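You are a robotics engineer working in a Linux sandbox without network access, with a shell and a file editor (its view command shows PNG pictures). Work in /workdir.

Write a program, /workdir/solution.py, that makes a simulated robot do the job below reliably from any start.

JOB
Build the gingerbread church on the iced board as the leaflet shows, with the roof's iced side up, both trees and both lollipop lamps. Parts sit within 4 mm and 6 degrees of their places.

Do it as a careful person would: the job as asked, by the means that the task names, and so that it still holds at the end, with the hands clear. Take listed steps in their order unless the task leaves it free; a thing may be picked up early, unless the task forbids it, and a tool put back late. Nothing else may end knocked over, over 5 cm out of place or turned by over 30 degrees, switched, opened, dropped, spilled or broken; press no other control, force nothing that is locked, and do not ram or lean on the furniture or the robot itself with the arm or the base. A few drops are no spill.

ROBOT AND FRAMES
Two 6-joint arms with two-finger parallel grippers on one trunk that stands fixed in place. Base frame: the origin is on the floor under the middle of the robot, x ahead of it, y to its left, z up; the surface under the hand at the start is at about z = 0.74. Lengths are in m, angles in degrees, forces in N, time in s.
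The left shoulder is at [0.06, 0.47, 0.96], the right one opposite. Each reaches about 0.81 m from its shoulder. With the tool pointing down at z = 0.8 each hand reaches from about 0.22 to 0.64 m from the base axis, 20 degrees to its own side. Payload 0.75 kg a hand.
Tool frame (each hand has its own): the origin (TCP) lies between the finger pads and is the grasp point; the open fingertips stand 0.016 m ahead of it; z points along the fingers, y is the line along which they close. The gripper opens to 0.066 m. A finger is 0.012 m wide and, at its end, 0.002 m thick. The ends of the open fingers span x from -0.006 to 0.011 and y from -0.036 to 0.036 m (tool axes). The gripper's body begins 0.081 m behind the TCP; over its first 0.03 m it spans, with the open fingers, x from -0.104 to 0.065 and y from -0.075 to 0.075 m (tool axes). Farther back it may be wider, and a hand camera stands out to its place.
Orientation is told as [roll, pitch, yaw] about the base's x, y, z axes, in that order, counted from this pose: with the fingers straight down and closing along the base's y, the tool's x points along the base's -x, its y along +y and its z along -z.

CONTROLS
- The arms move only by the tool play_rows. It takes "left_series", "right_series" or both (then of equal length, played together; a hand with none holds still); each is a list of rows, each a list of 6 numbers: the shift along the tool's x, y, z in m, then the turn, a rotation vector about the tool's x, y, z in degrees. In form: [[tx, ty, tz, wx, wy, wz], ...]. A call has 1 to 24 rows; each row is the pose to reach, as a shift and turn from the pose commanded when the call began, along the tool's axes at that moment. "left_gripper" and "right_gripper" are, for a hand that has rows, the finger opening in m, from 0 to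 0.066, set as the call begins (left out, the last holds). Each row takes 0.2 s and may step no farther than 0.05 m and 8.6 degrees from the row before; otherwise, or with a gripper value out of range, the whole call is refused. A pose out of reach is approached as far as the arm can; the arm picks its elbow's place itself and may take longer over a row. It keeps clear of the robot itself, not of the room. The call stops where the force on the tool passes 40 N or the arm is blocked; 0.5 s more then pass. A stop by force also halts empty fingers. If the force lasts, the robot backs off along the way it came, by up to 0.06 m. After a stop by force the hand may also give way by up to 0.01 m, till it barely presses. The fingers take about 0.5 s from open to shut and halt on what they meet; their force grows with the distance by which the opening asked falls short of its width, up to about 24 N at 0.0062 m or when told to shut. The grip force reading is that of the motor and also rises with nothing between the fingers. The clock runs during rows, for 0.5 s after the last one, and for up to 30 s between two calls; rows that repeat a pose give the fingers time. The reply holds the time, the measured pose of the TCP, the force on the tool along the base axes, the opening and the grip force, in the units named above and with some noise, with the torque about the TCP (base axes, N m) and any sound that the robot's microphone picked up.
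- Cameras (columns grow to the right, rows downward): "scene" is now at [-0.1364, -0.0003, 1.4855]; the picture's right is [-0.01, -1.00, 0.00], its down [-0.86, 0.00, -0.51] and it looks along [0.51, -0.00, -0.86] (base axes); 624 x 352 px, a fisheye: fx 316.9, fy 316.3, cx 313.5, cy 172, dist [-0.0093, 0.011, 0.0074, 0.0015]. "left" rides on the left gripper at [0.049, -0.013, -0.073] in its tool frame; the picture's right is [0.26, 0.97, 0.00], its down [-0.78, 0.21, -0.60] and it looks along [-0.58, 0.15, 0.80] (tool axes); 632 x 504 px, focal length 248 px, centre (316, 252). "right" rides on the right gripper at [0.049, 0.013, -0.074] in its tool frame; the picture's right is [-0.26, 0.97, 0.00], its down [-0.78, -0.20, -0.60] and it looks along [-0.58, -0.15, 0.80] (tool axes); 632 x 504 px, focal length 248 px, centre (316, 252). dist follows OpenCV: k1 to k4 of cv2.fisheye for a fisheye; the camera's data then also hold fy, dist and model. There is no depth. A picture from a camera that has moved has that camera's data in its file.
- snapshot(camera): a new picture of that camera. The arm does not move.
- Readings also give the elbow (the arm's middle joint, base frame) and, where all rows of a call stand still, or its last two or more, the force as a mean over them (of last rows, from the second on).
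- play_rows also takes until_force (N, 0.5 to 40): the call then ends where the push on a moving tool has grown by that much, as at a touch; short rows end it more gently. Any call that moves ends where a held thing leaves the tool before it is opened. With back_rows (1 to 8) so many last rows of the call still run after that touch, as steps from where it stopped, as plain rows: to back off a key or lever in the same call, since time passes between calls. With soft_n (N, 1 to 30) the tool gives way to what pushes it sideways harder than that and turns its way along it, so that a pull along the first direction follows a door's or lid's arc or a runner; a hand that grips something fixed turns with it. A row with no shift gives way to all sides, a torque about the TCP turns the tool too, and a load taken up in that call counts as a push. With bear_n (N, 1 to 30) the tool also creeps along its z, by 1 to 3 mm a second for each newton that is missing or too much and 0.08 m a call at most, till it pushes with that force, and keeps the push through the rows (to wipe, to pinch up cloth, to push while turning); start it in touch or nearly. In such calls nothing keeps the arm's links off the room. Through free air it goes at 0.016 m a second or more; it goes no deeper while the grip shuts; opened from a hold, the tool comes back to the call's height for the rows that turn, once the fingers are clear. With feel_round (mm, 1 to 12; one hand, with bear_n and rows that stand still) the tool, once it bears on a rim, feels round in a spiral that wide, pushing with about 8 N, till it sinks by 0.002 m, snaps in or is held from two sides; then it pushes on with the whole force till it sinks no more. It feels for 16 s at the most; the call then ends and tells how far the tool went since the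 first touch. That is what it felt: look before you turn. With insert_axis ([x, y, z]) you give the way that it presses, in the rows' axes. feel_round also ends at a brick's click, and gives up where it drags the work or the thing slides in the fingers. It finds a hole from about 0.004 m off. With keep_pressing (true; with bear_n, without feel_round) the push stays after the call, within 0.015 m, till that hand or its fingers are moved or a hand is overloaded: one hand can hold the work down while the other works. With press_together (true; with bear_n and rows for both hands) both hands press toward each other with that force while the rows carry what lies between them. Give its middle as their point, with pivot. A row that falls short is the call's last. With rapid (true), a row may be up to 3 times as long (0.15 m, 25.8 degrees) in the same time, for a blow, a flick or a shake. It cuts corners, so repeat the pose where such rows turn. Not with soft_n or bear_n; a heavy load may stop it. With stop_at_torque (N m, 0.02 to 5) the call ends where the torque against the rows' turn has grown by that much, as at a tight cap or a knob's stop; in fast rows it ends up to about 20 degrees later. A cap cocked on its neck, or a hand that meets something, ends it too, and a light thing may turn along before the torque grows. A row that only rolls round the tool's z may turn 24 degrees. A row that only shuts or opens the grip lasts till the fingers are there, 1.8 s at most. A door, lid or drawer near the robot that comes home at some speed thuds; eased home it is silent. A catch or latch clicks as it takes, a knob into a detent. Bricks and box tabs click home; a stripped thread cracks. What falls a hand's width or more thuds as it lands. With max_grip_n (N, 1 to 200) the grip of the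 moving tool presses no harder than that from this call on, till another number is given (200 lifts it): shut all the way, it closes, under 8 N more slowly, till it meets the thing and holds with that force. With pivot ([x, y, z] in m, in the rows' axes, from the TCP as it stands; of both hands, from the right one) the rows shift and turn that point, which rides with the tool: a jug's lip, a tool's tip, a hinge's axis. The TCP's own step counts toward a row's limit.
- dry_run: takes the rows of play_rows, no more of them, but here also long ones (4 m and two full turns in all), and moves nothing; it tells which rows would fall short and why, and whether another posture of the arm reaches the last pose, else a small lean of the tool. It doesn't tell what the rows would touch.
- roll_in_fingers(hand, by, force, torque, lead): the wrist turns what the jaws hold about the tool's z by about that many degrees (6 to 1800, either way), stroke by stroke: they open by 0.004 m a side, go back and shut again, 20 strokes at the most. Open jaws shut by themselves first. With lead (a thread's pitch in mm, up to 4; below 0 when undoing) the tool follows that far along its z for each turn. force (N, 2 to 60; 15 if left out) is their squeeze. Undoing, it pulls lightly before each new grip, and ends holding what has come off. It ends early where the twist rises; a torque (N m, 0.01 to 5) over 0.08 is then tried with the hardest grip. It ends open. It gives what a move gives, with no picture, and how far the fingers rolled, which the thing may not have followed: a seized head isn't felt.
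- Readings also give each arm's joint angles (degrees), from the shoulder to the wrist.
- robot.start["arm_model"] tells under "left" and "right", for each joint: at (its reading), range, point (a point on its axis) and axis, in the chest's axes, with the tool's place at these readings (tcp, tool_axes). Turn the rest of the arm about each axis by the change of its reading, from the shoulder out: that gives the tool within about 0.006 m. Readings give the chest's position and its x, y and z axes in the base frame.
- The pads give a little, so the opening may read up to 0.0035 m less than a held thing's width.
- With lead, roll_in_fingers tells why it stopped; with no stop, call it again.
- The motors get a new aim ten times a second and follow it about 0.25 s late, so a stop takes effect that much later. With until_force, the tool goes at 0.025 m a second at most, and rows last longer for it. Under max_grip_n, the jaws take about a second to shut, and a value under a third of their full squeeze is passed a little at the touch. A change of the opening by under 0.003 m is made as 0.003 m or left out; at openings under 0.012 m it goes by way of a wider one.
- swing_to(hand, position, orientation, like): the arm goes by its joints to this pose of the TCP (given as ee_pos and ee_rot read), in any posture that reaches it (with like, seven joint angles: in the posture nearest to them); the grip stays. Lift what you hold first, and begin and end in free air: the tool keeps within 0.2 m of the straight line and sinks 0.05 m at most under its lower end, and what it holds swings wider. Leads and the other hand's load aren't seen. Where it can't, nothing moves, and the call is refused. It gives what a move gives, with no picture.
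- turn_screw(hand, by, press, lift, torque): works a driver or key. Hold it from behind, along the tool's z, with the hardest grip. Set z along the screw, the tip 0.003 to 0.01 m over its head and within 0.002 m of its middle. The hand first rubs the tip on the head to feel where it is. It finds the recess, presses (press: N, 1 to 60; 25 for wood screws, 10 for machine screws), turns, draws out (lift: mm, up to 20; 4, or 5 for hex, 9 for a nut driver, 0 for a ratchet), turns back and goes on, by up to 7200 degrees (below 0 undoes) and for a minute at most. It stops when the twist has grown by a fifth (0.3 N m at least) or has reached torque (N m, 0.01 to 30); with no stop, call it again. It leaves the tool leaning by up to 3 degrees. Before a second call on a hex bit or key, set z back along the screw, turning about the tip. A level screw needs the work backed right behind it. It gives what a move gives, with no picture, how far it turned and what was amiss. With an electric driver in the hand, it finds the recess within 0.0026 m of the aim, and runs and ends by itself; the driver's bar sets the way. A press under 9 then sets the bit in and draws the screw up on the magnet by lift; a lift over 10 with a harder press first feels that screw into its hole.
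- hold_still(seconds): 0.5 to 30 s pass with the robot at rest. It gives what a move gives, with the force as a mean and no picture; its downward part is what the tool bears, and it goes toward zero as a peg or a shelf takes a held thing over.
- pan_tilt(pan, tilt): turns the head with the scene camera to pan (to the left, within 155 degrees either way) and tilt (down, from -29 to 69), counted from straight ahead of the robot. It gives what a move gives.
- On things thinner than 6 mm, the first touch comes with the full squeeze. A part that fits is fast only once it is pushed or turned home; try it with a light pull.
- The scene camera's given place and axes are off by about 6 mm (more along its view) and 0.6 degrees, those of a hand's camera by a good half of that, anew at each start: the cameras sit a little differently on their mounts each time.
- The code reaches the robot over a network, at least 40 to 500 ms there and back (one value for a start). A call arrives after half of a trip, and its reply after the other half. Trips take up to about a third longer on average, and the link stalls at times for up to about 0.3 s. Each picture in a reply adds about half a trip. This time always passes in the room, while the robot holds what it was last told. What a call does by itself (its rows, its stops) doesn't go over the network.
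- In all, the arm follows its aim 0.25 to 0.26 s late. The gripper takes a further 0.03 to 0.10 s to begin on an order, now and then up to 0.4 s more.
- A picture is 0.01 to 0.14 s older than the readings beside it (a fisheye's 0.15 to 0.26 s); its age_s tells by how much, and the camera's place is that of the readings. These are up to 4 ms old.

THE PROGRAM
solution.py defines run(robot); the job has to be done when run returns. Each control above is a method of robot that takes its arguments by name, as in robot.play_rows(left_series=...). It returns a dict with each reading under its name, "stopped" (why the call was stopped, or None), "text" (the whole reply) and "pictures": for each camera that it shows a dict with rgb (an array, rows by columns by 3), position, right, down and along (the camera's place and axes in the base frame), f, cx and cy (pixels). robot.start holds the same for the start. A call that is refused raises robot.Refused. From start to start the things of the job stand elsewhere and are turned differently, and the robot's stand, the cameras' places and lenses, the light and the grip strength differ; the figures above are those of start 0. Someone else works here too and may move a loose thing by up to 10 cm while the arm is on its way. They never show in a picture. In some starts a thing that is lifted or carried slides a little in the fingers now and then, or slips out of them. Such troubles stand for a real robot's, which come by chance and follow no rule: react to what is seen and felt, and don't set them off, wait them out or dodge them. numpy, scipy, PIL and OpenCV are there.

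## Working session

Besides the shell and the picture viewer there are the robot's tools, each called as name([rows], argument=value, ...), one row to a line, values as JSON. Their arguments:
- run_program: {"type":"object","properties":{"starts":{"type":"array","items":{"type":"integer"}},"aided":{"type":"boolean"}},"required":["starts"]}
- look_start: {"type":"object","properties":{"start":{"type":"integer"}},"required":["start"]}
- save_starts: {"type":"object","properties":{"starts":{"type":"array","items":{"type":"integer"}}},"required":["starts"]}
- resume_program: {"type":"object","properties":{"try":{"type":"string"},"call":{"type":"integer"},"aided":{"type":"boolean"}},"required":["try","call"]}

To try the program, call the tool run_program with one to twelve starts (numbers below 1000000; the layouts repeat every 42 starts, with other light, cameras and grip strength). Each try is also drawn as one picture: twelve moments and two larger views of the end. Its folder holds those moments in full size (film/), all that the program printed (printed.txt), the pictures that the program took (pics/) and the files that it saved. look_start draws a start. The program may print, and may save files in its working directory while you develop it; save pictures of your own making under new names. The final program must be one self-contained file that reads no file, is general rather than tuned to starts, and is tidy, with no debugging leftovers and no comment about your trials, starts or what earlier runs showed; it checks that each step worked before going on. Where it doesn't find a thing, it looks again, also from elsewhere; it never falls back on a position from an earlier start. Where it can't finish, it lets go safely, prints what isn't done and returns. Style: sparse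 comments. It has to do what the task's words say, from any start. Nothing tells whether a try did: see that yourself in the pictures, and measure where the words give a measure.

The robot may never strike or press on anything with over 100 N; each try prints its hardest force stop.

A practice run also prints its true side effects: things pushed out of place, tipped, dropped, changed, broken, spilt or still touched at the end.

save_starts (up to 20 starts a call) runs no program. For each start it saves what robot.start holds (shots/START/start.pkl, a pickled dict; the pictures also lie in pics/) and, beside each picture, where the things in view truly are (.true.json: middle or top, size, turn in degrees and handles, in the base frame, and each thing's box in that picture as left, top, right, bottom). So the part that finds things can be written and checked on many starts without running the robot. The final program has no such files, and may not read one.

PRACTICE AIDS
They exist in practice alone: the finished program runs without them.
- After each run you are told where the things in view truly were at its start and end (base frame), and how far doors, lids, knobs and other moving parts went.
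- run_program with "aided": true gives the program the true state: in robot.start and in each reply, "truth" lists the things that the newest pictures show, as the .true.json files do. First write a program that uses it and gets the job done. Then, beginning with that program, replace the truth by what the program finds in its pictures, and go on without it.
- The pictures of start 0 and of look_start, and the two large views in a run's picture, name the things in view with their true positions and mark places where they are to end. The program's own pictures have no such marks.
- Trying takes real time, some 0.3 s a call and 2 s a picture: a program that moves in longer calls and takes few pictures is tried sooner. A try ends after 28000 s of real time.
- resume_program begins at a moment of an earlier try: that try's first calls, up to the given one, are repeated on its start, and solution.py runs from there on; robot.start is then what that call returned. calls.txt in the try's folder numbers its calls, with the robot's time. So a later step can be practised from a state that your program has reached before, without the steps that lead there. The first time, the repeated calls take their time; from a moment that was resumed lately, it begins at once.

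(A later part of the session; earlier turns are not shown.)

View /workdir/runs/078_start272/film.png

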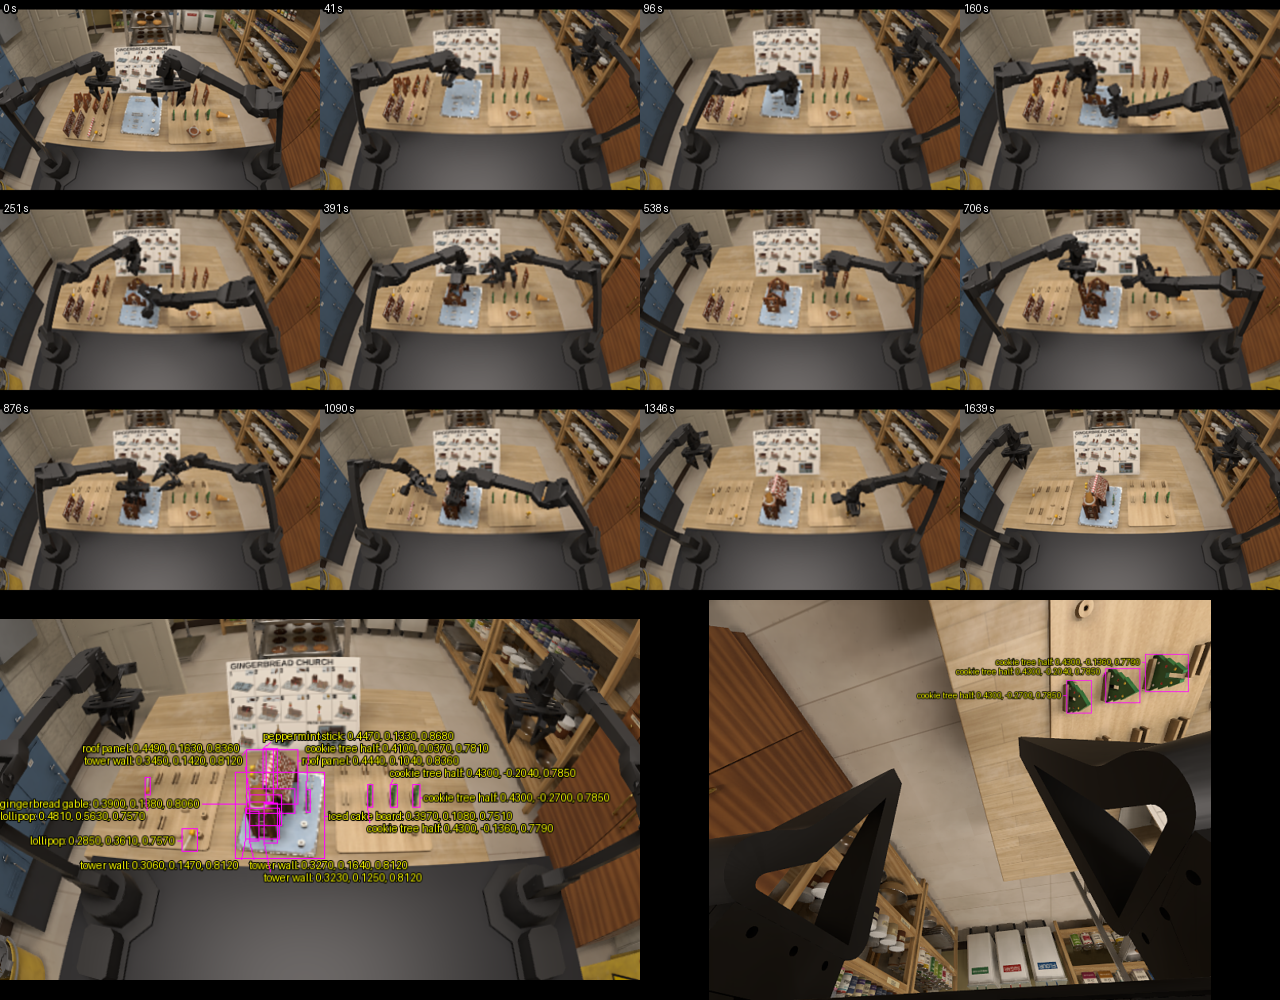

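```bash
cd /workdir && ls runs/078_start272 | grep -v "^v0" | head -30; cat dbg.py | head -150; grep -n "=====\|placed\|straighten\|plan \|check" runs/078_start265/log.txt | sed -n '/===== 8/,/===== 13/p' | cut -c1-220
```

```text
calls.txt
film
film.png
log.txt
moves.pkl
pics
printed.txt
solution.py
state0047.pkl
state0080.pkl
state0112.pkl
state0159.pkl
state0208.pkl
state0242.pkl
state0279.pkl
state0335.pkl
state0388.pkl
state0423.pkl
state0452.pkl
state0486.pkl
state0541.pkl
state0578.pkl
state0628.pkl
state0698.pkl
import pickle, time, traceback, base64, zlib, sys
LOG = open('log.txt', 'w')
STOP_AFTER, STATE, SKIP = 99, None, ()
#OPTIONS
np.set_printoptions(suppress=True, linewidth=220, precision=2)


class Tap:
    def __init__(s, robot):
        s.robot, s.start, s.Refused, s.n, s.truth, s.clock, s.t0 = robot, robot.start, robot.Refused, 0, [], 0, time.time()

    def __getattr__(s, name):
        def call(**k):
            s.n += 1
            r = getattr(s.robot, name)(**k)
            s.truth, s.clock = r.get('truth', s.truth) if name == 'snapshot' else s.truth, r.get('clock', s.clock)
            if r['stopped'] or 'sound' in r or 'out of reach' in r['text']:
                say('!!', name, r['stopped'], r.get('sound'), [l for l in r['text'].split('\n') if not l.startswith(('left_', 'right_', 'chest', 'head', 'clock', 'left joints', 'right joints'))], r['left_ee_pos'], r['right_ee_pos'])
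            return r
        return call


def say(*a):
    print('%4d %5.0f %4.0f' % (TAP.n, TAP.clock, time.time() - TAP.t0), *a, file=LOG, flush=True)


def six(T):
    d = logm(T)
    return '[%5.1f %5.1f %5.1f mm %5.1f %5.1f %5.1f deg]' % (*d[3:] / MM, *d[:3] / DEG)


def traced(name, show):
    inner = getattr(Builder, name)

    def outer(s, *a, **k):
        t = time.time()
        try:
            r = inner(s, *a, **k)
        except Failed as e:
            say('FAILED in', name, e)
            raise
        text = show(s, r, *a, **k)
        if text:
            say(name, text, '(%.1fs)' % (time.time() - t) if time.time() - t > 4 else '')
        return r
    setattr(Builder, name, outer)


def show_look(s, picture, hand, *a, **k):
    if picture is None:
        return 'REJECTED %.2f' % s.world.agreement()
    seen = [b for b in s.things if b.seen]
    found = s.world.outlines(picture, hand.camera, seen, 3)
    im = cv2.resize(np.clip(picture.rgb, 0, 255).astype(np.uint8), None, fx=2, fy=2, interpolation=cv2.INTER_CUBIC)
    for o in found.values():
        for p, w in zip(o.pixels, o.match(np.zeros(len(o.hue)), 0.9)[1]):
            cv2.circle(im, tuple(((p * 2 + .5) * 16).round().astype(int)), 14, (0, 255, 255) if w > .4 else (255, 0, 255), -1, cv2.LINE_AA, 4)
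    cv2.imwrite('v%04d.jpg' % TAP.n, im[::-1, ::-1, ::-1], [cv2.IMWRITE_JPEG_QUALITY, 80])
    short = lambda b: ''.join(w[:2] for w in b.kind.split()) + str(s.things.index(b))
    return hand.side[0] + ' ' + ' '.join('%s:%.0f/%d' % (short(b), 100 * b.fit, b.seen) for b in seen)


def true_error(s, b):
    d = [(np.array(t['centre']) - b.middle, t.get('tilt'), t['yaw']) for t in TAP.truth if t['name'].split()[-1] == b.kind.split()[-1]]
    d = min(d, key=lambda x: norm(x[0])) if d else None
    return '%s tilt %s yaw %s' % ((d[0] / MM).round(1), d[1], d[2]) if d and norm(d[0]) < 0.05 else '-'


def checkpoint(s):
    W, ix = s.world, lambda b: None if b is None else s.world.bodies.index(b)
    state = dict(n=TAP.n, P=W.P, bodies=[(ix(b.parent), b.local, b.known) for b in W.bodies], parts=[ix(g.part) for g in ALL_GOALS],
                 hands=[({k: v for k, v in vars(h).items() if isinstance(v, (np.ndarray, int, float))}, ix(h.held), h.joints.q) for h in s.hands],
                 own={k: v for k, v in vars(s).items() if k in ('gains', 'leaflet_anchor', 'surveyed')},
                 start={**{k: v for k, v in TAP.start.items() if '_ee_' in k}, 'pictures': {c: {**p, 'rgb': p['rgb'].shape} if not isinstance(p['rgb'], tuple) else p for c, p in TAP.start['pictures'].items()}})
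    for p in state['start']['pictures'].values():
        p['rgb'] = p['rgb'] if isinstance(p['rgb'], tuple) else p['rgb'].shape
    pickle.dump(state, open('state%04d.pkl' % TAP.n, 'wb'))
    say('checkpoint', TAP.n)


def restore(s, state):
    W = s.world
    W.P, TAP.n = state['P'], state['n']
    for b, (parent, local, known) in zip(W.bodies, state['bodies']):
        b.parent, b.local, b.known = None if parent is None else W.bodies[parent], local, known
    for g, k in zip(ALL_GOALS, state['parts']):
        g.part = None if k is None else W.bodies[k]
    for h, (values, held, q) in zip(s.hands, state['hands']):
        vars(h).update({k: v for k, v in values.items() if np.shape(v) == np.shape(getattr(h, k))})
        h.held, h.joints.q = None if held is None else W.bodies[held], q
    vars(s).update(state['own'])


def part_off(s, hand):
    goal, release = s.now
    B, got = s.board.pose, hand.held.pose @ inv(release)
    want = B @ goal.target((got - B @ goal.target())[2, 3] / MM)
    return six(pose(B[:3, :3].T @ got[:3, :3] @ want[:3, :3].T @ B[:3, :3], B[:3, :3].T @ (got - want)[:3, 3]))


def show_line(s, ok, hand, T, *a, **k):
    e = pose((hand.tool.pose @ inv(T))[:3, :3], (hand.tool.pose - T)[:3, 3])
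    extra = 'part ' + part_off(s, hand) if hand.held and getattr(s, 'now', None) else ''
    return '%s off %s f %s %s' % (hand.side[0], six(e), np.array(s.reply[hand.side + '_ft_force']), extra)


inner_seat, inner_install = Builder.seat, Builder.install


def seat(s, goal, hand, release, **k):
    s.now = goal, release
    try:
        return inner_seat(s, goal, hand, release, **k)
    finally:
        s.now = None


def install(s, goal):
    k = ALL_GOALS.index(goal)
    checkpoint(s)
    if k >= STOP_AFTER:
        raise SystemExit
    say('=====', k, goal.kind)
    inner_install(s, goal)
    if goal.part:
        say('placed', k, goal.kind, six(inv(goal.at) @ goal.part.local), 'true-est', true_error(s, goal.part))


Builder.seat, Builder.install = seat, install
traced('look', show_look)
traced('line', show_line)
def show_sink(s, r, hand, mm):
    goal, release = s.now
    return 'part %s step %.1f f %s' % (part_off(s, hand), mm, np.array(s.reply[hand.side + '_ft_force']))


traced('sink', show_sink)
traced('peck', lambda s, r, goal, hand, place, top, bottom: '%s %s %s' % (goal.kind, top, 'through' if r else 'CAUGHT'))
traced('grip', lambda s, r, hand, opening, *a, **k: '%s %s -> %.1f %.1f N' % (hand.side[0], opening, hand.opening, hand.force))
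traced('hunt', lambda s, r, b, *a, **k: '%s %s %.2f %s %s' % (b.kind, b.middle.round(3) * 1000, b.fit, b.pose[:3, 2], true_error(s, b)) if b.known else '')
traced('plan', lambda s, r, part, goal: '' if not isinstance(part, Body) else 'NONE' if not r[0] else ' > '.join('%s %s dir %s' % (h.side[0], (G[:3, 3] / MM).round(0), G[:3, 2]) for h, G, w, at in r[0]) + ' release ' + six(r[1]) + ' cost %.1f' % r[2])
traced('take', lambda s, r, hand, part, G, w: '%s %s' % (part.kind, six(inv(G) @ inv(part.local))))
traced('survey', lambda s, r: ' '.join('\n   %s %s %s' % (h.side, h.joints.local / DEG, six(inv(h.mount) @ h.camera.local)) for h in s.hands) + ' '.join('\n   %s %s %s' % (b.kind, b.known, b.middle.round(4) * 1000) for b in [s.board] + s.parts[-4:]))
traced('confirm', lambda s, r, b, *a, **k: '%s %s true-est %s' % (b.kind, r, true_error(s, b)))
traced('straighten', lambda s, r, g: '%s %s' % (g.kind, g.part and six(inv(g.at) @ g.part.local)))
traced('anchor', lambda s, r, h, q: '%s adrift %s off %s' % (h.side, h.adrift, (h.joints.q - q) / DEG))
traced('calibrate', lambda s, r, *a: str(r))
traced('put_aside', lambda s, r, *a, **k: str(r))
traced('watch', lambda s, r, *a, **k: '' if r else 'NOVIEW')
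traced('inspect', lambda s, r: 'done')
445: 465  1175  875 ===== 8 roof panel
446: 465  1175  882 plan l [-3.  0. 61.] dir [ 0. -0. -1.] release [  0.0   0.0   0.4 mm   1.0   0.0  -0.0 deg] cost 2.1 (6.4s)
454: 473  1196  889 plan l [-5.  0. 60.] dir [-0.01 -0.   -1.  ] release [  0.0   0.0   0.4 mm   1.0   0.0   0.0 deg] cost 0.3 
475: 494  1239  923 placed 8 roof panel [ -1.9   0.7   1.1 mm  -0.4   0.0  -0.1 deg] true-est -
476: 497  1251  927 checkpoint 497
477: 497  1251  927 ===== 9 roof panel
478: 497  1251  928 plan l [-37.   0.  71.] dir [ 0.26 -0.   -0.97] release [ -0.0   0.1  -0.4 mm  18.0   0.0   0.0 deg] cost 8.0 
486: 504  1268  935 plan l [-38.   0.  71.] dir [ 0.26 -0.   -0.97] release [  0.0   0.1  -0.4 mm  18.0   0.0   0.0 deg] cost 3.9 
510: 528  1318  991 placed 9 roof panel [ -1.2  -0.8   0.4 mm  -0.2  -0.1   0.0 deg] true-est -
511: 531  1332  995 checkpoint 531
512: 531  1332  995 ===== 10 cap
516: 533  1335 1002 plan r [ 0.  6. 13.] dir [-0.   -0.71 -0.71] release [  0.0   0.0   0.0 mm  -0.0  -0.0 -90.0 deg] cost 8.3 
524: 541  1356 1011 plan r [ 0.  5. 14.] dir [-0.   -0.71 -0.71] release [  0.0   0.0   0.0 mm   0.0   0.0 -90.0 deg] cost 6.1 
546: 564  1411 1068 placed 10 cap [ -0.0  -2.0   0.3 mm  -0.2   0.0  -0.4 deg] true-est -
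547: 567  1427 1073 checkpoint 567
548: 567  1427 1073 ===== 11 candy cane
549: 567  1427 1091 plan l [-9.  0.  5.] dir [ 0.97 -0.   -0.26] release [ -4.0   0.0   0.0 mm 180.0  -0.4   0.0 deg] cost 5.0 (18.9s)
557: 574  1449 1101 plan l [-9.  0.  5.] dir [ 0.97 -0.   -0.26] release [ -4.0   0.0  -0.0 mm 180.0  -0.0  -0.0 deg] cost 2.7 
575: 593  1494 1153 placed 11 candy cane [ -0.1  -1.1   1.2 mm  -0.2   0.0  -0.0 deg] true-est -
635: 653  1652 1355 straighten candy cane [ -0.1  -0.7  -1.2 mm  -0.4  -0.1   0.0 deg] (189.7s)
671: 690  1751 1443 straighten candy cane [ -1.2  -0.7   0.4 mm  -0.3   0.2  -0.0 deg] (75.9s)
675: 694  1770 1452 checkpoint 694
676: 694  1770 1452 ===== 12 spire
680: 697  1780 1459 plan r [-1.  5. 78.] dir [ 0.26 -0.93 -0.26] release [  0.0   0.0   0.0 mm  -0.0   0.0 -165.8 deg] cost 1.9 
688: 705  1803 1467 plan r [-1.  5. 78.] dir [ 0.26 -0.93 -0.26] release [  0.0   0.0   0.0 mm  -0.0   0.0 -165.0 deg] cost 0.1 
716: 735  1872 1519 placed 12 spire [  1.6  -0.1   0.2 mm   0.1  -0.4   0.0 deg] true-est -
717: 739  1889 1527 checkpoint 739
718: 739  1889 1527 ===== 13 cross
```

```bash
cd /workdir && cat src/j_work.py
```

```text
# ---------------------------------------------------------------- the work

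DOUBTFUL = 2


def squeeze(kind, width):
    """In N. A lamp's head and the spire dent, and plates crack when they are pressed edge to edge."""
    return {'lollipop': 3, 'spire': 5}.get(kind, 8 if width > 25 else 18)


class Builder(Planner):
    """Finds the parts, carries each to its place and checks it there."""

    def __init__(self, robot):
        super().__init__(robot)
        self.goals, self.confirmed, self.missing = leaflet(), None, set()

    def find_from_above(self, body):
        for hand in self.hands:
            self.park(hand)
        for pan, tilt in ((0, 52), (0, 42), (25, 55), (-25, 55)):
            self.robot.pan_tilt(pan=pan, tilt=tilt)
            if self.find_big(self.picture('scene', self.head), body):
                return
        raise Failed('the %s was not found' % body.kind)

    def overview(self, hand, spot, bodies, error, distance=260):
        """A picture from high up, searched for the parts that are missing. Returns it if it fitted."""
        picture = self.watch(hand, spot, bodies, error, (distance - 20, distance + 20), elevations=(45, 88), room=28)
        for part in self.parts if picture else ():
            if not part.known or not part.parent and part.seen > 40 and part.fit < World.FAIR:
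                self.hunt(part, picture, hand.camera, self.at_rest)
        return picture

    def calibrate(self, hand, tray):
        """Looks at a tray and at the board from three sides each. Returns whether the pictures agree."""
        outward = 1 if hand.side == 'left' else -1
        error = np.eye(len(self.world.P))[np.r_[hand.joints.slot, hand.camera.slot]]
        error *= np.repeat([300, 100, 1 / MM], [6, 3, 3])[:, None]
        tours = {tray: [(-50, 100, 30, 290), (-190, 30, 20, 260), (-190, 170, 20, 260)], self.board: [(0, 0, 0, 260)] * 3}
        for body, stops in tours.items():
            bodies = [b for b in self.things if body in (b, b.parent)]
            fitted = [self.overview(hand, apply(body.pose, np.array([x, outward * y, z]) * MM), bodies, error, distance)
                      for x, y, z, distance in stops]
            if fitted.count(None) > 1:
                return False
        return True

    def survey(self):
        for hand in self.hands:
            self.anchor(hand, self.home(hand))
        for body in (*self.trays, self.board):
            self.find_from_above(body)
        self.leaflet_anchor = self.trays[0].pose
        for hand, tray in zip(self.hands, self.trays):
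            saved = self.world.save()
            for _ in range(4):
                if self.calibrate(hand, tray):
                    break
                self.world.load(saved)
                for body in (tray, self.board):
                    self.find_from_above(body)
            else:
                raise Failed("the %s camera's pictures do not agree" % hand.side)
            self.park(hand)
        self.surveyed = True
        for part in self.parts:
            if not part.known:
                part.local = self.trays[part.kind != 'lollipop'].pose @ shift(-210)

    def free_hand_near(self, spot):
        return min(self.hands, key=lambda hand: (bool(hand.held), norm(SHOULDER[hand.side] - spot)))

    def pose_error(self, body, against):
        error = self.error_rows(body, [against], moved(EYE, body.middle), [20, 20, 20])
        return error * (np.r_[norm(np.cross(body.pose[:3, 2], np.eye(3))), 1, 1, 1][:, None] if body.kind in BARRELS else 1)

    def confirm(self, body, views=3, tolerance=1.3):
        """Looks from a few sides; returns whether the body is where it is thought to be."""
        hand, fits, placed = self.free_hand_near(body.middle), [], body.parent is self.board
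        self.park(self.other(hand))
        for _ in range(5 if body.on_ridge else views):
            error = self.pose_error(body, self.board if placed else hand.camera)
            picture = self.watch(hand, body.middle, [body] + [self.board] * placed, error, suspects=[body],
                                 elevations=(65, 88) if body.on_ridge else (8, 70))
            if picture and body.seen > 20:
                fits.append(body.fit)
                if body.fit > World.GOOD and self.uncertainty(error) < tolerance:
                    break
        body.strikes, self.confirmed = 0, body
        if placed:
            return not fits or max(fits) > World.FAIR + 0.05
        return len(fits) > 0 and np.mean(fits[-2:]) > World.GOOD - 0.05

    def lose(self, part):
        self.world.attach(part, None, part.pose, spread(0, 0))
        part.known = False
        for goal in self.goals:
            goal.part = None if goal.part is part else goal.part

    def search(self, part):
        """Looks over the table, first where the part was last."""
        last = np.r_[part.middle[:2], TABLE]
        spots = [np.array([x, y, TABLE]) for x in (0.3, 0.45, 0.6) for y in np.arange(-0.5, 0.7, 0.16)]
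        for spot in [last] * (3 if last[0] > 0.1 else 0) + sorted(spots, key=lambda spot: norm(spot - last)):
            hand = self.free_hand_near(spot)
            self.park(self.other(hand))
            picture = self.overview(hand, spot, [self.board], np.zeros((1, len(self.world.P))), 240)
            if picture and not part.known:
                self.hunt(part, picture, hand.camera, self.leaning)
            if part.known and self.confirm(part):
                self.missing.discard(part)
                return
            part.known = False
        self.missing.add(part)
        raise Failed('the %s was not found' % part.kind)

    def draw_board_near(self):
        """Slides the board toward the robot by a lamp socket, so that both arms reach all of it."""
        board, T = self.board, self.board.pose
        front = apply(T, board.shape.corners)[:, 0].min()
        way = min(T[0, 3] - 0.35, front - (self.leaflet_anchor[0, 3] - 0.28)) / MM

        def run_up(b):
            gaps = [b.shape.clearance(BOARD_SLAB.skin, inv(b.pose) @ shift(-d) @ T) for d in np.arange(0, max(way, 0) + 5, 5)]
            return next((5 * k - 5 for k, gap in enumerate(gaps) if gap < min(gaps[0] - 1, 5)), way)

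        for part in self.parts:
            if part.known and not part.parent and run_up(part) < way - 25:
                self.put_aside(part, [(board.shape, shift(-way) @ T)])
        way = min(run_up(b) for b in self.things if b.known and not b.parent and b is not board)
        if way < 25:
            return
        G = np.array([shift(u, FRONT_V, 7) @ spin @ turn('y', tilt) @ DOWN @ shift(-3, 0, -12)
                      for u in LAMP_U for spin in SPINS for tilt in (-30, -15, 0, 15, 30)])
        stage = Stage(self.hands, T[None], norm(G[:, :3, 3]) / (40 * MM) + 8 * G[:, 2, 2], G, [34] * len(G), [34] * len(G), 0,
                      self.obstacles())
        best = stage.settle(np.array([reach_cost(hand, np.array([T @ G, shift(-way) @ T @ G])) for hand in self.hands]))
        if best:
            hand = self.hands[best[0]]
            self.park(self.other(hand))
            self.close_on(hand, board, G[best[1]], 18)
            before = hand.tool.pose
            self.line(hand, shift(-way) @ before, 8)
            after = moved(board.pose, (hand.tool.pose - before)[:3, 3] * [1, 1, 0])
            self.world.attach(board, None, after, level(5, 2, 0.3, 0.5), moved(EYE, hand.tool.pose[:3, 3]))
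            self.let_go(hand, 40)
            self.look(hand, [board])
            board.strikes = DOUBTFUL if board.fit < World.GOOD else 0
            self.park(hand)

    def clear_site(self):
        """Moves lamps away that would be hard to get at beside the finished church."""
        church = [(SHAPES[goal.kind], self.board.pose @ goal.at) for goal in self.goals[:-2]]
        for part in self.parts:
            if part.known and part.kind == 'lollipop':
                stages = [self.picking(part, *grasps(part.kind, True), 40, obstacles)
                          for obstacles in (self.obstacles([part]), self.obstacles(self.parts, extra=church))]
                now, later = (stage.costs[best] if (best := stage.settle(0)) else np.inf for stage in stages)
                if later > now + 3:
                    self.put_aside(part, church, self.goals[-2])

    def pinch(self, hand, width):
        """Asks for a stick's very width until the fingers catch it; asked for less, they would crush it."""
        for _ in range(14):
            self.grip(hand, width + 0.1, 5, max_grip_n=200)
            if not hand.empty(width):
                return
            self.grip(hand, self.rng.uniform(9, 14), 3)

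    def close_on(self, hand, body, G, width):
        before, around = body.pose @ G @ shift(z=-BACK_OFF), self.obstacles([body], [self.other(hand)])
        narrow = max((opened(body.kind, width, room) for room in (ROOM_TO_GRASP, 12, ROOM_TO_LET_GO)),
                     key=lambda w: w / 10 + around.clearance(gripper_skin(w), body.pose @ G, 4))
        obstacles = self.obstacles(arms=[self.other(hand)])
        free = [w for w in (Hand.WIDE, 45) if obstacles.clearance(hand.skin(hand.solve(before)[0], w)) > 10]
        self.go(hand, before, max(free + [narrow]))
        expected = body.middle
        self.look(hand, [body] * (self.other(hand).held is not body))
        least, self.confirmed = 0.12 if body is self.confirmed else World.FAIR, None
        if body.seen > 25 and body.fit < least or norm(body.middle - expected) > 6 * MM:
            body.strikes = DOUBTFUL
            raise Failed('the %s is not where it was' % body.kind)
        self.grip(hand, narrow)
        for _ in range(3):
            self.line(hand, body.pose @ G @ shift(z=-22))
            self.line(hand, body.pose @ G, 6)
            if apart(hand.tool.pose, body.pose @ G)[0] < 3:
                break
        if width < Hand.THIN:
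            self.pinch(hand, width)
        else:
            self.grip(hand, 0, 6, max_grip_n=squeeze(body.kind, width))
        if hand.empty(width) or hand.opening > width + 2:
            self.let_go(hand, narrow)
            self.world.loosen(body, spread(3, 4) if body in self.parts else level(3, 4))
            body.strikes = DOUBTFUL
            raise Failed('the fingers missed the ' + body.kind)

    def take(self, hand, part, G, width):
        self.close_on(hand, part, G, width)
        slid = expm(logm(inv(part.pose @ G) @ hand.tool.pose) * [0, 1, 0, 1, 0, 1])
        self.world.attach(part, hand.tool, hand.tool.pose @ inv(G @ slid), spread((1, 2, 1), (1, 0.3, 1)), hand.tool.pose)
        hand.held, hand.width = part, width

    def pick_up(self, part, lift):
        """Takes a part, wherever it is to go. Returns the hand, or None if neither can."""
        G, widths, costs = grasps(part.kind, part.parent is not self.board)
        stage = self.picking(part, G, widths, costs + 0.5 * self.rng.random(len(costs)), lift, self.obstacles([part]))
        if not (best := stage.settle(0)):
            return None
        hand = self.hands[best[0]]
        self.park(self.other(hand))
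        self.take(hand, part, inv(part.pose) @ stage.chosen[best] @ G[best[1]], widths[best[1]])
        return hand

    def put_aside(self, part, keep_clear=(), goal=None):
        """Lays a part on the open table and finds it there. Returns whether it could be picked up."""
        hand = self.holder(part)
        if not hand and self.confirm(part) and (hand := self.pick_up(part, 40)):
            self.line(hand, shift(z=40) @ hand.tool.pose, 7)
        if hand:
            self.set_down(hand, keep_clear, goal)
            self.search(part)
        return bool(hand)

    def let_go(self, hand, opening):
        self.follow(hand, [hand.q])  # An arm that still presses would spring aside.
        if hand.held:
            self.grip(hand, hand.width + 3.2, 4)  # Between close fingers it cannot start to topple.
        self.grip(hand, opening, 3)
        hand.held = None
        self.line(hand, hand.tool.pose @ shift(z=-BACK_OFF), 7)

    def measure_held(self, hand, against, focus, tolerance, keep_clear=()):
        """Looks at the held part with the other hand until its pose is known well enough."""
        part, watcher = hand.held, self.other(hand)
        self.world.loosen(part, spread((0.5, 3, 0.5), (1.5, 0.1, 1.5)), hand.tool.pose)
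        spin = 0 if part.kind in BARRELS else part.shape.radius / MM / 2
        error = self.error_rows(part, against, moved(part.pose, focus - part.pose[:3, 3]), [20, 20, spin])
        bodies, fits = [part] + [b for b in against if b.shape], []
        for _ in range(3):
            if self.watch(watcher, focus, bodies, error, suspects=bodies, extra=keep_clear) and part.seen > 25:
                fits.append(min(b.fit for b in bodies if b.seen > 25))
                if fits[-1] > World.FAIR and self.uncertainty(error) < tolerance:
                    return
        if fits and fits[-1] < World.FAIR and np.mean(fits) < World.FAIR + 0.07:
            raise Failed('things do not look as expected around the held ' + part.kind)

    def measure_over(self, goal, hand, T):
        """Measures the held part against what it is to stand on, leaving the way to the tool pose T free."""
        self.look(hand, [self.board])
        way = [solid for K in (T, T @ shift(z=-BACK_OFF), shift(z=goal.hover) @ T)
               for solid in gripper(K, Hand.WIDE) + hand.arm(hand.solve(K)[0])]
        self.measure_held(hand, [g.part for g in goal.supports] or [self.board], hand.held.pose[:3, 3] - [0, 0, 10 * MM], 0.9, way)

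    def carry(self, part, goal):
        """Brings the part above its place. Returns the hand and the pose, relative to the target, to let go at."""
        for k in range(8):
            if hand := self.holder(part):
                self.park(self.other(hand))
            holds, release, cost = self.plan(part, goal)
            awkward = not holds or part.kind == 'lollipop' and cost > 16 and not k
            if awkward and part.kind in BARRELS and self.put_aside(part, goal=goal):
                continue
            if not holds:
                raise Failed('no way to carry the ' + part.kind)
            if not hand:
                hand, G, width, _ = holds[0]
                self.park(self.other(hand))
                self.take(hand, part, G, width)
                self.line(hand, shift(z=40) @ hand.tool.pose, 7)
                continue
            planned, other = inv(part.local), self.other(hand)
            if len(holds) > 1:
                _, G, width, at = holds[1]
                self.go(hand, at @ planned)
                self.measure_held(hand, [other.camera], part.middle, 1.5)
            else:
                T = self.board.pose @ goal.target() @ release @ planned
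                self.go(hand, shift(z=goal.hover) @ T)
                self.measure_over(goal, hand, T)
            mm, degrees = apart(planned, inv(part.local))
            if mm > 4 or degrees > 7:
                continue
            if len(holds) == 1:
                return hand, release
            self.take(other, part, G, width)
            self.let_go(hand, opened(part.kind, hand.width, ROOM_TO_GRASP))
        raise Failed('the %s never came to lie well in a hand' % part.kind)

    def glance(self, goal, hand):
        """The other hand looks again, from where it is. Returns whether it clearly saw the held part."""
        self.world.loosen(hand.held, spread((0.1, 1, 0.1), (0.5, 0.03, 0.5)), hand.tool.pose)
        self.look(self.other(hand), [hand.held] + [g.part for g in goal.supports])
        return hand.held.seen > 40 and hand.held.fit > World.FAIR

    def peck(self, goal, hand, place, top, bottom):
        """Lines the part up just above a tight passage and sinks, barely pressing. Returns whether it got through."""
        part = hand.held

        def height():
            return (part.pose - place(0))[2, 3] / MM

        bias = np.zeros(3)
        for k in range(8):
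            above, low = (place(top + lift) @ inv(part.local) for lift in (10, 3))
            self.dip(hand, moved(above, bias), moved(low, bias), 4)
            bias += [0.4, 0.4, 0] * (low - hand.tool.pose)[:3, 3]
            if not k:
                self.glance(goal, hand)
            point = part.pose[:3, 3] + [0, 0, top * MM / 3]
            off = logm(moved(place(top + 3), -point) @ inv(moved(part.pose, -point)))
            if not top or norm(off * [15, 15, 30, 1 / MM, 1 / MM, 0]) < 0.6 + 0.13 * k:
                break
        else:
            return False
        lag = goal.lag * max(1, norm(hand.tool.pose[:2, 3] - SHOULDER[hand.side][:2]) / 0.48) ** 2
        level = (top + 3 + height()) / 2
        for aim in [*np.arange(top - 3.5, 0.5, -1.5), 0, -1.3, -2.5]:
            self.sink(hand, level - aim)
            level = aim
            if height() - aim > lag:
                return False
            if height() < (bottom - 4 if bottom else goal.low_enough):
                break
        return True

    def seat(self, goal, hand, release):
        """Lowers the part into its place, measuring anew wherever it catches, and lets go."""
        part, aim = hand.held, np.zeros(2)

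        def place(lift):
            return shift(*aim, lift) @ self.board.pose @ goal.target(lift) @ release

        def height():
            return (part.pose - place(0))[2, 3] / MM

        def rise(to):
            self.line(hand, shift(z=max(to - height(), 0)) @ hand.tool.pose, 4)

        def measure():
            self.world.loosen(self.board, level(0.1, 0.4))
            for support in goal.supports:
                self.world.loosen(support.part, spread(0.4, 0.3))
            self.measure_over(goal, hand, place(0) @ inv(part.local))
            return True

        def landed(check, within):
            return (height() < within + 1 and check()
                    and (apply(part.pose, part.shape.corners) - apply(place(0), part.shape.corners))[:, 2].max() < within * MM)

        try:
            for attempt in range(10):
                spiral = 0.45 * np.sqrt(max(attempt - 1, 0)) * np.array([np.cos(2.4 * attempt), np.sin(2.4 * attempt)])
                gates, aim = goal.ahead(height()), spiral if attempt else self.board.pose[:2, :2] @ goal.toward_place()
                if attempt or height() < gates[0][0] + 7:
                    rise(gates[0][0] + 10)
                    measure()
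                for gate in gates:
                    if not self.peck(goal, hand, place, *gate):
                        break
                within = min(2 + 0.4 * attempt, 3.4)
                if part.kind in ('cap', 'spire') and height() < within + 1 and attempt < 3:
                    self.centre(goal, hand)
                if landed(lambda: self.glance(goal, hand), within) or landed(measure, within):
                    break
            else:
                raise Failed('the %s does not go in' % part.kind)
        except Failed:
            rise(goal.hover)
            raise
        if part.kind == 'lollipop':
            self.centre(goal, hand)
        self.leave(goal, hand)

    def centre(self, goal, hand):
        """Holds a part upright in the very middle of its place, lest a lamp wedge aslant or the tower's play add up."""
        part = hand.held
        height, rise, lever, near = (3, 4.5, 60, 0.5) if part.kind == 'lollipop' else (0.8, 3, 15, 0.8)
        for k in range(6):
            plumb = expm(np.r_[np.cross(part.pose[:3, 2], [0, 0, 1]), 0, 0, 0]) @ part.pose
            plumb[:3, 3] = (self.board.pose @ goal.at)[:3, 3]
            off = logm(inv(shift(z=height) @ plumb) @ part.pose)
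            if norm(off * [lever, lever, 0, 1 / MM, 1 / MM, 0.6 / MM]) < near + 0.1 * k or norm(off[3:5]) > 7 * MM:
                return
            try:
                self.dip(hand, *(shift(z=height + lift) @ plumb @ inv(part.local) for lift in (rise, 0)), 1.7)
            except Failed:
                return
            if k < 2:
                self.glance(goal, hand)

    def leave(self, goal, hand):
        """Lets go of the part in its place and looks at what it and its supports do."""
        part, world, supports = hand.held, self.world, [g.part for g in goal.supports]
        drift = np.clip((inv(self.board.pose) @ part.pose - goal.target())[:2, 3] / MM, -goal.slack, goal.slack)
        world.attach(part, self.board, self.board.pose @ shift(*drift) @ goal.target(), spread(goal.play, goal.slide))
        goal.part = part
        self.let_go(hand, opened(part.kind, hand.width, ROOM_TO_LET_GO))
        world.loosen(self.board, level(0.1, 0.3))
        for support in supports:
            world.loosen(support, spread((1, 0.3, 0.3), (0.8, 0.8, 0.3) if support.kind == 'cap' else 0.3))
        fits = []
        for looker in (self.other(hand), hand):
            self.look(looker, [part, *supports])
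            fits += [part.fit] if part.seen > 25 else []
        if min(fits, default=0) < World.GOOD - 0.05 or part.on_ridge:
            part.strikes = DOUBTFUL

    def buried(self, part):
        """Whether parts of later steps lie on it."""
        placed = [g.part for g in self.goals if g.part]
        later = placed[placed.index(part) + 1:] if part in placed else []
        return max(self.world.overlap(part, shift(z=z) @ part.pose, later) for z in (4, 8, 12)) > 1.5

    def straighten(self, goal):
        """Has a close look at a part that seems to stand off, and if it does, puts it in anew."""
        part = goal.part
        goal.nudges -= 1
        self.world.loosen(part, spread(1.5, 1.5))
        release = goal.releases[0][0]
        if not self.confirm(part):
            self.lose(part)
        elif goal.crooked() and (hand := self.pick_up(part, release[2, 3] / MM + goal.gates[-1][0] + 10)):
            if part.kind == 'lollipop':
                with contextlib.suppress(Failed):
                    self.measure_over(goal, hand, hand.tool.pose)
                self.centre(goal, hand)
                self.leave(goal, hand)
            else:
                self.seat(goal, hand, release)

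    def inspect(self):
        """Looks the finished church over once more, the parts that topple easily first."""
        goals = [goal for goal in self.goals if not self.buried(goal.part)]
        for goal in goals:
            self.world.loosen(goal.part, spread(goal.play, 0.6 * goal.slide))
        for goal in goals[::-1]:
            if self.uncertainty(self.pose_error(goal.part, self.board)) > 1.2 and not self.confirm(goal.part, 2, 1):
                goal.part.strikes = DOUBTFUL

    def tidy_up(self):
        """Parks the arms and has another look at all that is in doubt."""
        for hand in self.hands:
            if hand.held and hand.empty(hand.width):
                self.lose(hand.held)
                hand.held = None
        for hand in sorted(self.hands, key=lambda hand: bool(hand.held)):
            self.park(hand)
        for body in sorted(self.things, key=lambda body: -body.middle[2] if body in self.parts else -9):
            doubtful = body.known and body.strikes >= DOUBTFUL and not self.holder(body)
            if doubtful and not self.buried(body) and not self.confirm(body):
                if body in self.parts:
                    self.lose(body)
                elif body is self.board or any(part.parent is body for part in self.parts):
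                    saved = self.world.save()
                    self.find_from_above(body)
                    if not self.confirm(body):
                        self.world.load(saved)
        for part in self.parts:
            if not part.known and part not in self.missing:
                self.search(part)
        for goal in self.goals:
            if goal.part and (goal.part.parent is not self.board or goal.miss() > 3 and not self.buried(goal.part)):
                goal.part = None

    def install(self, goal):
        for hand in self.hands:
            if hand.held and hand.held.kind != goal.kind:
                self.put_aside(hand.held)
        spare = [p for p in self.parts if p.kind == goal.kind and p not in [g.part for g in self.goals]]
        spare.sort(key=lambda p: (not self.holder(p), not p.known, norm(p.middle - self.board.middle)))
        part = spare[0 if self.holder(spare[0]) else goal.setbacks // 2 % len(spare)]
        if not part.known:
            goal.setbacks += 2
            self.search(part)
            goal.setbacks -= 2
        elif not part.parent and not self.confirm(part):
            self.lose(part)
            raise Failed('the %s is not where it was' % part.kind)
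        elif self.holder(part) and goal.setbacks == 4 and part.kind != 'roof panel':
            self.put_aside(part)
        self.seat(goal, *self.carry(part, goal))

    def build(self):
        self.survey()
        for _ in range(3):
            with contextlib.suppress(Failed):
                self.tidy_up()
                self.draw_board_near()
                self.clear_site()
        inspected, goal = False, self.goals[0]
        while goal.setbacks < 7:
            try:
                self.tidy_up()
                busy = any(hand.held for hand in self.hands)
                askew = [g for g in self.goals if g.part and g.nudges and g.crooked() and not busy and not self.buried(g.part)]
                empty = [g for g in self.goals if not g.part]
                if askew or empty:
                    inspected, goal = False, (askew + empty)[0]
                    (self.straighten if askew else self.install)(goal)
                elif inspected:
                    return
                else:
                    self.inspect()
                    inspected = True
            except Failed as problem:
                goal.setbacks += 1
                print('Trying again:', problem)
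        raise Failed('the %s could not be put in its place' % goal.kind)

    def set_down(self, hand, keep_clear=(), goal=None):
        """Lays what the hand holds on a spot of the table with room around it, ready to be taken to the goal."""
        part, options = hand.held, []
        obstacles, things = self.obstacles([part], [self.other(hand)], keep_clear), Obstacles([*self.world.placed([part]), *keep_clear])
        skin = np.r_[gripper_skin(opened(part.kind, hand.width, ROOM_TO_GRASP)), placed_skin(part.shape.skin, part.local)]
        for k, (x, y, yaw, tilt, roll) in enumerate(self.rng.uniform((-220, -720, 0, 0, 0), (50, 300, 360, 80, 360), (2000, 5))):
            T = turn('z', yaw) @ (turn('y', tilt) @ DOWN @ turn('z', roll) if k % 2 else hand.tool.pose)
            T[:3, 3] += apply(self.leaflet_anchor, np.array([x, y, 0]) * MM) - apply(T @ part.local, part.shape.middle)
            T[2, 3] += TABLE + 3 * MM - (apply(T, skin[:, :3])[:, 2] - skin[:, 3]).min()
            cost = reach_cost(hand, np.array([T, shift(z=50) @ T, T @ shift(z=-BACK_OFF)]))
            if np.isfinite(cost):
                height, room = apply(T @ part.local, part.shape.middle)[2] / MM, things.clearance(part.shape.skin, T @ part.local, 70)
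                options.append((cost + height / 2 - room / 10, T))
        free = (T for _, T in sorted(options, key=lambda option: option[0]) if obstacles.clearance(skin, T) > 2
                and all(things.clearance(hand.skin(q, loaded=False)) > 10 for q in hand.solve(np.array([T, T @ shift(z=-BACK_OFF)]))[0]))
        spots = list(itertools.islice(free, 24))
        if goal:
            lying = functools.partial(types.SimpleNamespace, kind=part.kind, parent=None)
            spots.sort(key=lambda T: self.plan(lying(pose=resting(part.kind, T @ part.local)), goal)[2] + T[2, 3] / (3 * MM))
        for T in spots:
            if self.travel(hand, hand.solve(shift(z=50) @ T)[0]):
                self.line(hand, T, 5)
                break
        self.lose(part)
        self.let_go(hand, opened(part.kind, hand.width, ROOM_TO_GRASP))

    def finish(self):
        """Frees and parks the hands, and tells what is not done."""
        for hand in self.hands:
            with contextlib.suppress(Failed):
                if hand.held:
                    self.set_down(hand)
            with contextlib.suppress(Failed):
                self.park(hand)
        for goal in self.goals:
            if not goal.part or goal.miss() > 1:
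                print('Not done: %s %s.' % (goal.kind, 'sits askew' if goal.part else 'is not in its place'))


def run(robot):
    builder = Builder(robot)
    try:
        builder.build()
    except Failed as problem:
        print('Giving up:', problem)
    builder.finish()
```

```bash
cd /workdir; sed -n 150,220p dbg.py; ls -t tmp/*.py *.py | head -30; grep -l "restore" tmp/*.py *.py | head; sed -n 1,40p runs/078_start272/log.txt | cut -c1-200; grep -n "plan \|=====" runs/078_start272/log.txt | cut -c1-250 | tail -42 | head -30
```

```text
traced('inspect', lambda s, r: 'done')
traced('centre', lambda s, r, g, h: '%s %s' % (g.kind, (inv(s.board.pose) @ h.held.pose - g.at)[:3, 3] / MM))
traced('seat', lambda s, r, *a, **k: '')
traced('lose', lambda s, r, b: b.kind)
traced('search', lambda s, r, b: b.kind)
traced('measure_held', lambda s, r, hand, *a, **k: '%s in hand %s true-est %s' % (hand.held.kind, six(inv(hand.held.local)), true_error(s, hand.held)))
traced('carry', lambda s, r, *a: '')
traced('close_on', lambda s, r, *a: '')
traced('uncertainty', lambda s, r, e: '%.2f' % r)
traced('draw_board_near', lambda s, r: '%s %.1f' % (s.board.pose[:3, 3] * 1000, heading(s.board.pose)))


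inner_follow, MOVES = Motion.follow, []


def follow(s, hand, path, *a, **k):
    q0 = hand.joints.q.copy()
    inner_follow(s, hand, path, *a, **k)
    if sys._getframe(2).f_code.co_name in ('peck', 'centre'):
        say('line', show_line(s, 0, hand, forward(hand.side, path[-1])))
    MOVES.append((TAP.n, hand.side, q0, np.array(path) - hand.joints.local, hand.command.copy(), hand.joints.q.copy(), hand.held and hand.held.kind))


Motion.follow = follow


def run(robot):
    global TAP, ALL_GOALS
    TAP = Tap(robot)
    state = STATE and pickle.loads(zlib.decompress(base64.b64decode(STATE)))
    if state:
        TAP.start = {**state['start'], 'pictures': {c: {**p, 'rgb': np.zeros(p['rgb'], np.uint8)} for c, p in state['start']['pictures'].items()}}
    builder = Builder(TAP)
    ALL_GOALS = list(builder.goals)
    builder.goals = [g for k, g in enumerate(ALL_GOALS) if k not in SKIP]
    try:
        if state:
            restore(builder, state)
            builder.survey = builder.draw_board_near = builder.clear_site = lambda: None
        try:
            builder.build()
        except Failed as e:
            print('Giving up:', e)
        builder.finish()
        for k, g in enumerate(ALL_GOALS):
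            if g.part:
                say('final', k, g.kind, six(inv(g.at) @ g.part.local), 'miss %.2f' % g.miss())
        if TAP.truth:
            for name in ('scene', 'left', 'right'):
                TAP.snapshot(camera=name)
                say('truth', name, TAP.truth)
    except SystemExit:
        pass
    except Exception:
        say(traceback.format_exc())
        print(traceback.format_exc()[-600:])
    pickle.dump(MOVES, open('moves.pkl', 'wb'))
    say('end', [h.joints.local / DEG for h in builder.hands])
    print('calls', TAP.n, 'real %.0f s' % (time.time() - TAP.t0), 'cpu %.0f' % time.process_time())
solution.py
dbg.py
tmp/e4.py
tmp/t260.py
tmp/tcane.py
tmp/e3.py
tmp/e2.py
tmp/e1.py
tmp/x_lamps.py
tmp/cane6.py
tmp/cane5.py
tmp/hem.py
tmp/cane4.py
tmp/cane3.py
tmp/sheet.py
tmp/pin.py
tmp/solution_debug068.py
tmp/nv2.py
tmp/lean.py
tmp/nv.py
tmp/cane2.py
tmp/cane.py
te.py
tmp/sp.py
tmp/t2.py
tmp/t1.py
gf3.py
gf2.py
gf.py
x_guard.py
tmp/sol64.py
tmp/sol_039.py
tmp/solution_debug068.py
dbg.py
solution.py
   1     2    1 anchor left adrift False off [-0.33  0.65 -0.52  0.09 -0.02 -0.53] 
   2     4    1 anchor right adrift False off [ 0.32  0.56 -0.58 -0.09  0.13  0.32] 
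  10    15   39 look l letr1:69/211 nawa3:77/83 nawa4:80/162 ga5:82/160 ga6:83/170 ropa7:66/132 ropa8:72/194 caca9:75/101 (5.5s)
  10    15   50 hunt lollipop [470. 571. 751.] 0.80 [-0.93 -0.36  0.02] - (8.7s)
  12    23   67 look l letr1:69/229 nawa3:82/123 nawa4:79/145 ga5:84/167 ropa7:71/364 ropa8:76/399 caca9:76/131 
  14    28   84 look l letr1:67/250 nawa3:78/157 nawa4:79/208 ga5:81/211 ga6:80/142 ropa7:62/222 ropa8:72/355 caca9:72/78 lo21:70/27 
  14    28   93 hunt lollipop [276. 363. 753.] 0.80 [ 0.97 -0.24  0.02] - (8.2s)
  16    35  102 look l bo0:64/682 (4.2s)
  18    41  122 look l bo0:62/624 
  18    41  132 hunt cap [ 323. -177.  755.] 0.65 [0.01 0.01 1.  ] - (10.2s)
  20    46  138 look l bo0:72/519 ca19:63/126 
  20    46  139 calibrate True (113.2s)
  24    58  159 look r ritr2:67/316 lotowa11:78/213 uptowa12:84/83 uptowa13:79/167 lotrha14:81/93 lotrha15:76/84 uptrha16:75/41 uptrha17:73/80 cr18:62/73 ca19:80/116 (6.0s)
  24    58  165 hunt spire [ 430. -375.  751.] 0.76 [-0.17 -0.98 -0.12] - (5.7s)
  26    64  177 look r ritr2:63/299 lotowa10:74/67 lotowa11:80/208 uptowa12:83/108 uptowa13:77/182 lotrha14:72/81 lotrha15:75/87 uptrha16:77/51 cr18:78/52 ca19:78/164 
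  28    68  187 look r ritr2:67/255 uptowa12:76/177 uptowa13:75/138 lotrha14:82/89 lotrha15:77/44 uptrha16:72/75 uptrha17:72/52 cr18:30/48 ca19:74/158 sp20:74/86 
  30    73  191 look r bo0:65/641 ritr2:66/134 lotowa10:76/21 lotowa11:81/52 lotrha14:79/138 
  32    76  195 look r bo0:65/658 ritr2:64/147 lotowa10:74/75 lotowa11:78/23 lotrha14:78/154 
  34    80  200 look r bo0:67/653 ritr2:50/62 lotowa10:64/105 
  34    80  200 calibrate True (58.5s)
  35    84  202 survey 
   left [ 1.2   0.13 -0.01 -0.59  3.18  2.21] [ -0.5  -3.7   0.7 mm   0.2  -0.4  -0.2 deg] 
   right [ 0.87  0.46 -0.89  0.54 -0.1  -3.25] [  1.2   3.8  -3.0 mm   0.2   0.0  -0.1 deg]
   board True [447.2 111.1 751.4] 
   cap True [ 325.6 -170.5  758.5] 
   spire True [ 436.9 -368.2  752. ] 
   lollipop True [469.9 574.4 749.4] 
   lollipop True [276.1 364.6 753.7] (201.9s)
  37    91  208 look l bo0:68/531 nawa3:81/149 
  38    92  209 grip l 34 -> 33.9 0.0 N 
  39    94  209 line l off [  0.1  -1.0   0.3 mm  -0.0  -0.1  -0.0 deg] f [ 0.8 -1.6  2. ]  
  40    96  210 line l off [ -0.7   0.1  -0.3 mm   0.2   0.0  -0.0 deg] f [-0.8  0.   1.4]  
  41    99  211 grip l 0 -> 17.8 16.0 N 
  42   102  212 line l off [  3.0   2.0   0.5 mm  -0.0  -0.4   0.2 deg] f [ 6.7 -8.2 -3.7]  
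  44   104  213 grip l 40 -> 39.9 0.1 N 
  45   107  214 line l off [  0.0   1.6  -0.9 mm   0.4   0.1   0.0 deg] f [ 0.4 -0.5 -3.1]  
  46   107  217 look l bo0:67/397 
  47   113  219 draw_board_near [391.42 111.79 750.26] -4.3 (17.2s)
  47   113  230 draw_board_near [391.42 111.79 750.26] -4.3 
  47   113  246 draw_board_near [391.42 111.79 750.26] -4.3 
329: 335   763  645 ===== 7 upper tower wall
330: 335   763  646 plan r [-24.   0.  85.] dir [ 0.87 -0.   -0.5 ] > l [ -2.   0. 121.] dir [-0.26 -0.   -0.97] release [  0.0   0.0   0.0 mm   0.0   0.0 -180.0 deg] cost 14.7 
338: 343   784  654 plan r [-24.   0.  84.] dir [ 0.86 -0.   -0.5 ] > l [ -2.   0. 121.] dir [-0.26 -0.   -0.97] release [  0.0   0.0   0.0 mm  -0.0  -0.0 180.0 deg] cost 14.1 
351: 358   825  677 plan l [ -1.   0. 120.] dir [-0.25 -0.   -0.97] release [  0.0   0.0   0.0 mm  -0.0   0.0   0.0 deg] cost 1.1 
381: 388   895  731 ===== 8 roof panel
382: 388   895  732 plan l [-1.  0. 61.] dir [-0.26 -0.   -0.97] release [ -0.0   0.0   0.4 mm   1.0  -0.0  -0.0 deg] cost 1.0 
390: 395   910  738 plan l [-1.  0. 61.] dir [-0.26 -0.   -0.97] release [  0.0   0.0   0.4 mm   1.0  -0.0   0.0 deg] cost 0.7 
415: 423   981  800 ===== 9 roof panel
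416: 423   981  805 plan l [ 3. -0. 70.] dir [-0.  0. -1.] release [ -0.0   0.1  -0.3 mm  15.0   0.0  -0.0 deg] cost 4.3 (4.7s)
424: 430   996  811 plan l [ 3. -0. 69.] dir [-0.  0. -1.] release [  0.0   0.1  -0.4 mm  18.0   0.0  -0.0 deg] cost 3.6 
444: 452  1043  848 ===== 10 cap
448: 454  1047  853 plan r [ 0. -3. 14.] dir [-0.    0.5  -0.87] release [  0.0   0.0   0.0 mm  -0.0  -0.0  -0.0 deg] cost 4.3 
456: 462  1066  861 plan r [ 0. -2. 13.] dir [-0.    0.51 -0.86] release [  0.0   0.0   0.0 mm  -0.0   0.0   0.0 deg] cost 3.1 
479: 486  1118  905 ===== 11 candy cane
480: 486  1118  927 plan l [-7.  0.  8.] dir [ 0.87 -0.   -0.5 ] release [ -4.0  -0.0   0.0 mm 180.0  -0.0  -0.0 deg] cost 5.0 (22.6s)
488: 493  1139  936 plan l [-6.  0.  6.] dir [ 0.87 -0.   -0.5 ] release [ -4.0  -0.0  -0.0 mm 180.0   0.0  -0.0 deg] cost 3.4 
538: 541  1244 1078 ===== 12 spire
542: 544  1252 1085 plan r [-7. -0. 82.] dir [ 0.87  0.01 -0.5 ] release [  0.0   0.0   0.0 mm   0.0   0.0  44.2 deg] cost 2.9 (4.0s)
550: 551  1268 1091 plan r [-7. -0. 82.] dir [ 0.87  0.01 -0.5 ] release [  0.0   0.0   0.0 mm   0.0  -0.0 105.0 deg] cost 0.0 
575: 578  1331 1140 ===== 13 cross
576: 578  1331 1142 plan r [ 3.  0. 35.] dir [-0. -0. -1.] > l [ 0. -4. 19.] dir [0.   0.97 0.26] release [ -0.0   0.0   3.5 mm   0.0  -0.0 180.0 deg] cost 14.4 
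584: 585  1349 1149 plan r [ 3.  0. 35.] dir [-0. -0. -1.] > l [  0. -13.  17.] dir [0.   0.97 0.26] release [  0.0  -0.0   3.5 mm  -0.0   0.0 180.0 deg] cost 15.4 
597: 602  1392 1172 plan l [  0. -12.  17.] dir [0.   0.97 0.26] release [  0.0   0.0   3.5 mm   0.0  -0.0 180.0 deg] cost 0.0 
620: 628  1456 1223 ===== 14 lower tree half
621: 628  1456 1227 plan l [-8.  0. 53.] dir [ 0.71 -0.   -0.71] > r [15.  0.  4.] dir [-0.97 -0.   -0.26] > l [ 4.  0. 58.] dir [ 0.26 -0.   -0.97] release [  0.0   0.0   0.0 mm   0.0   0.0  -0.0 deg] cost 30.2 (4.1s)
629: 636  1477 1236 plan l [-7.  0. 53.] dir [ 0.71 -0.   -0.71] > r [15.  0.  4.] dir [-0.97 -0.   -0.26] > l [ 4.  0. 58.] dir [ 0.26 -0.   -0.97] release [  0.0   0.0   0.0 mm   0.0   0.0  -0.0 deg] cost 26.3 
642: 655  1531 1268 plan r [14.  0.  3.] dir [-0.97  0.   -0.26] > l [ 4.  0. 58.] dir [ 0.26 -0.   -0.97] release [  0.0   0.0   0.0 mm  -0.0   0.0  -0.0 deg] cost 14.3 
655: 671  1576 1292 plan l [ 4.  0. 58.] dir [ 0.26 -0.   -0.97] release [  0.0   0.0   0.0 mm  -0.0  -0.0   0.0 deg] cost 0.0 
681: 698  1639 1348 ===== 15 lower tree half
682: 698  1639 1348 plan NONE 
```

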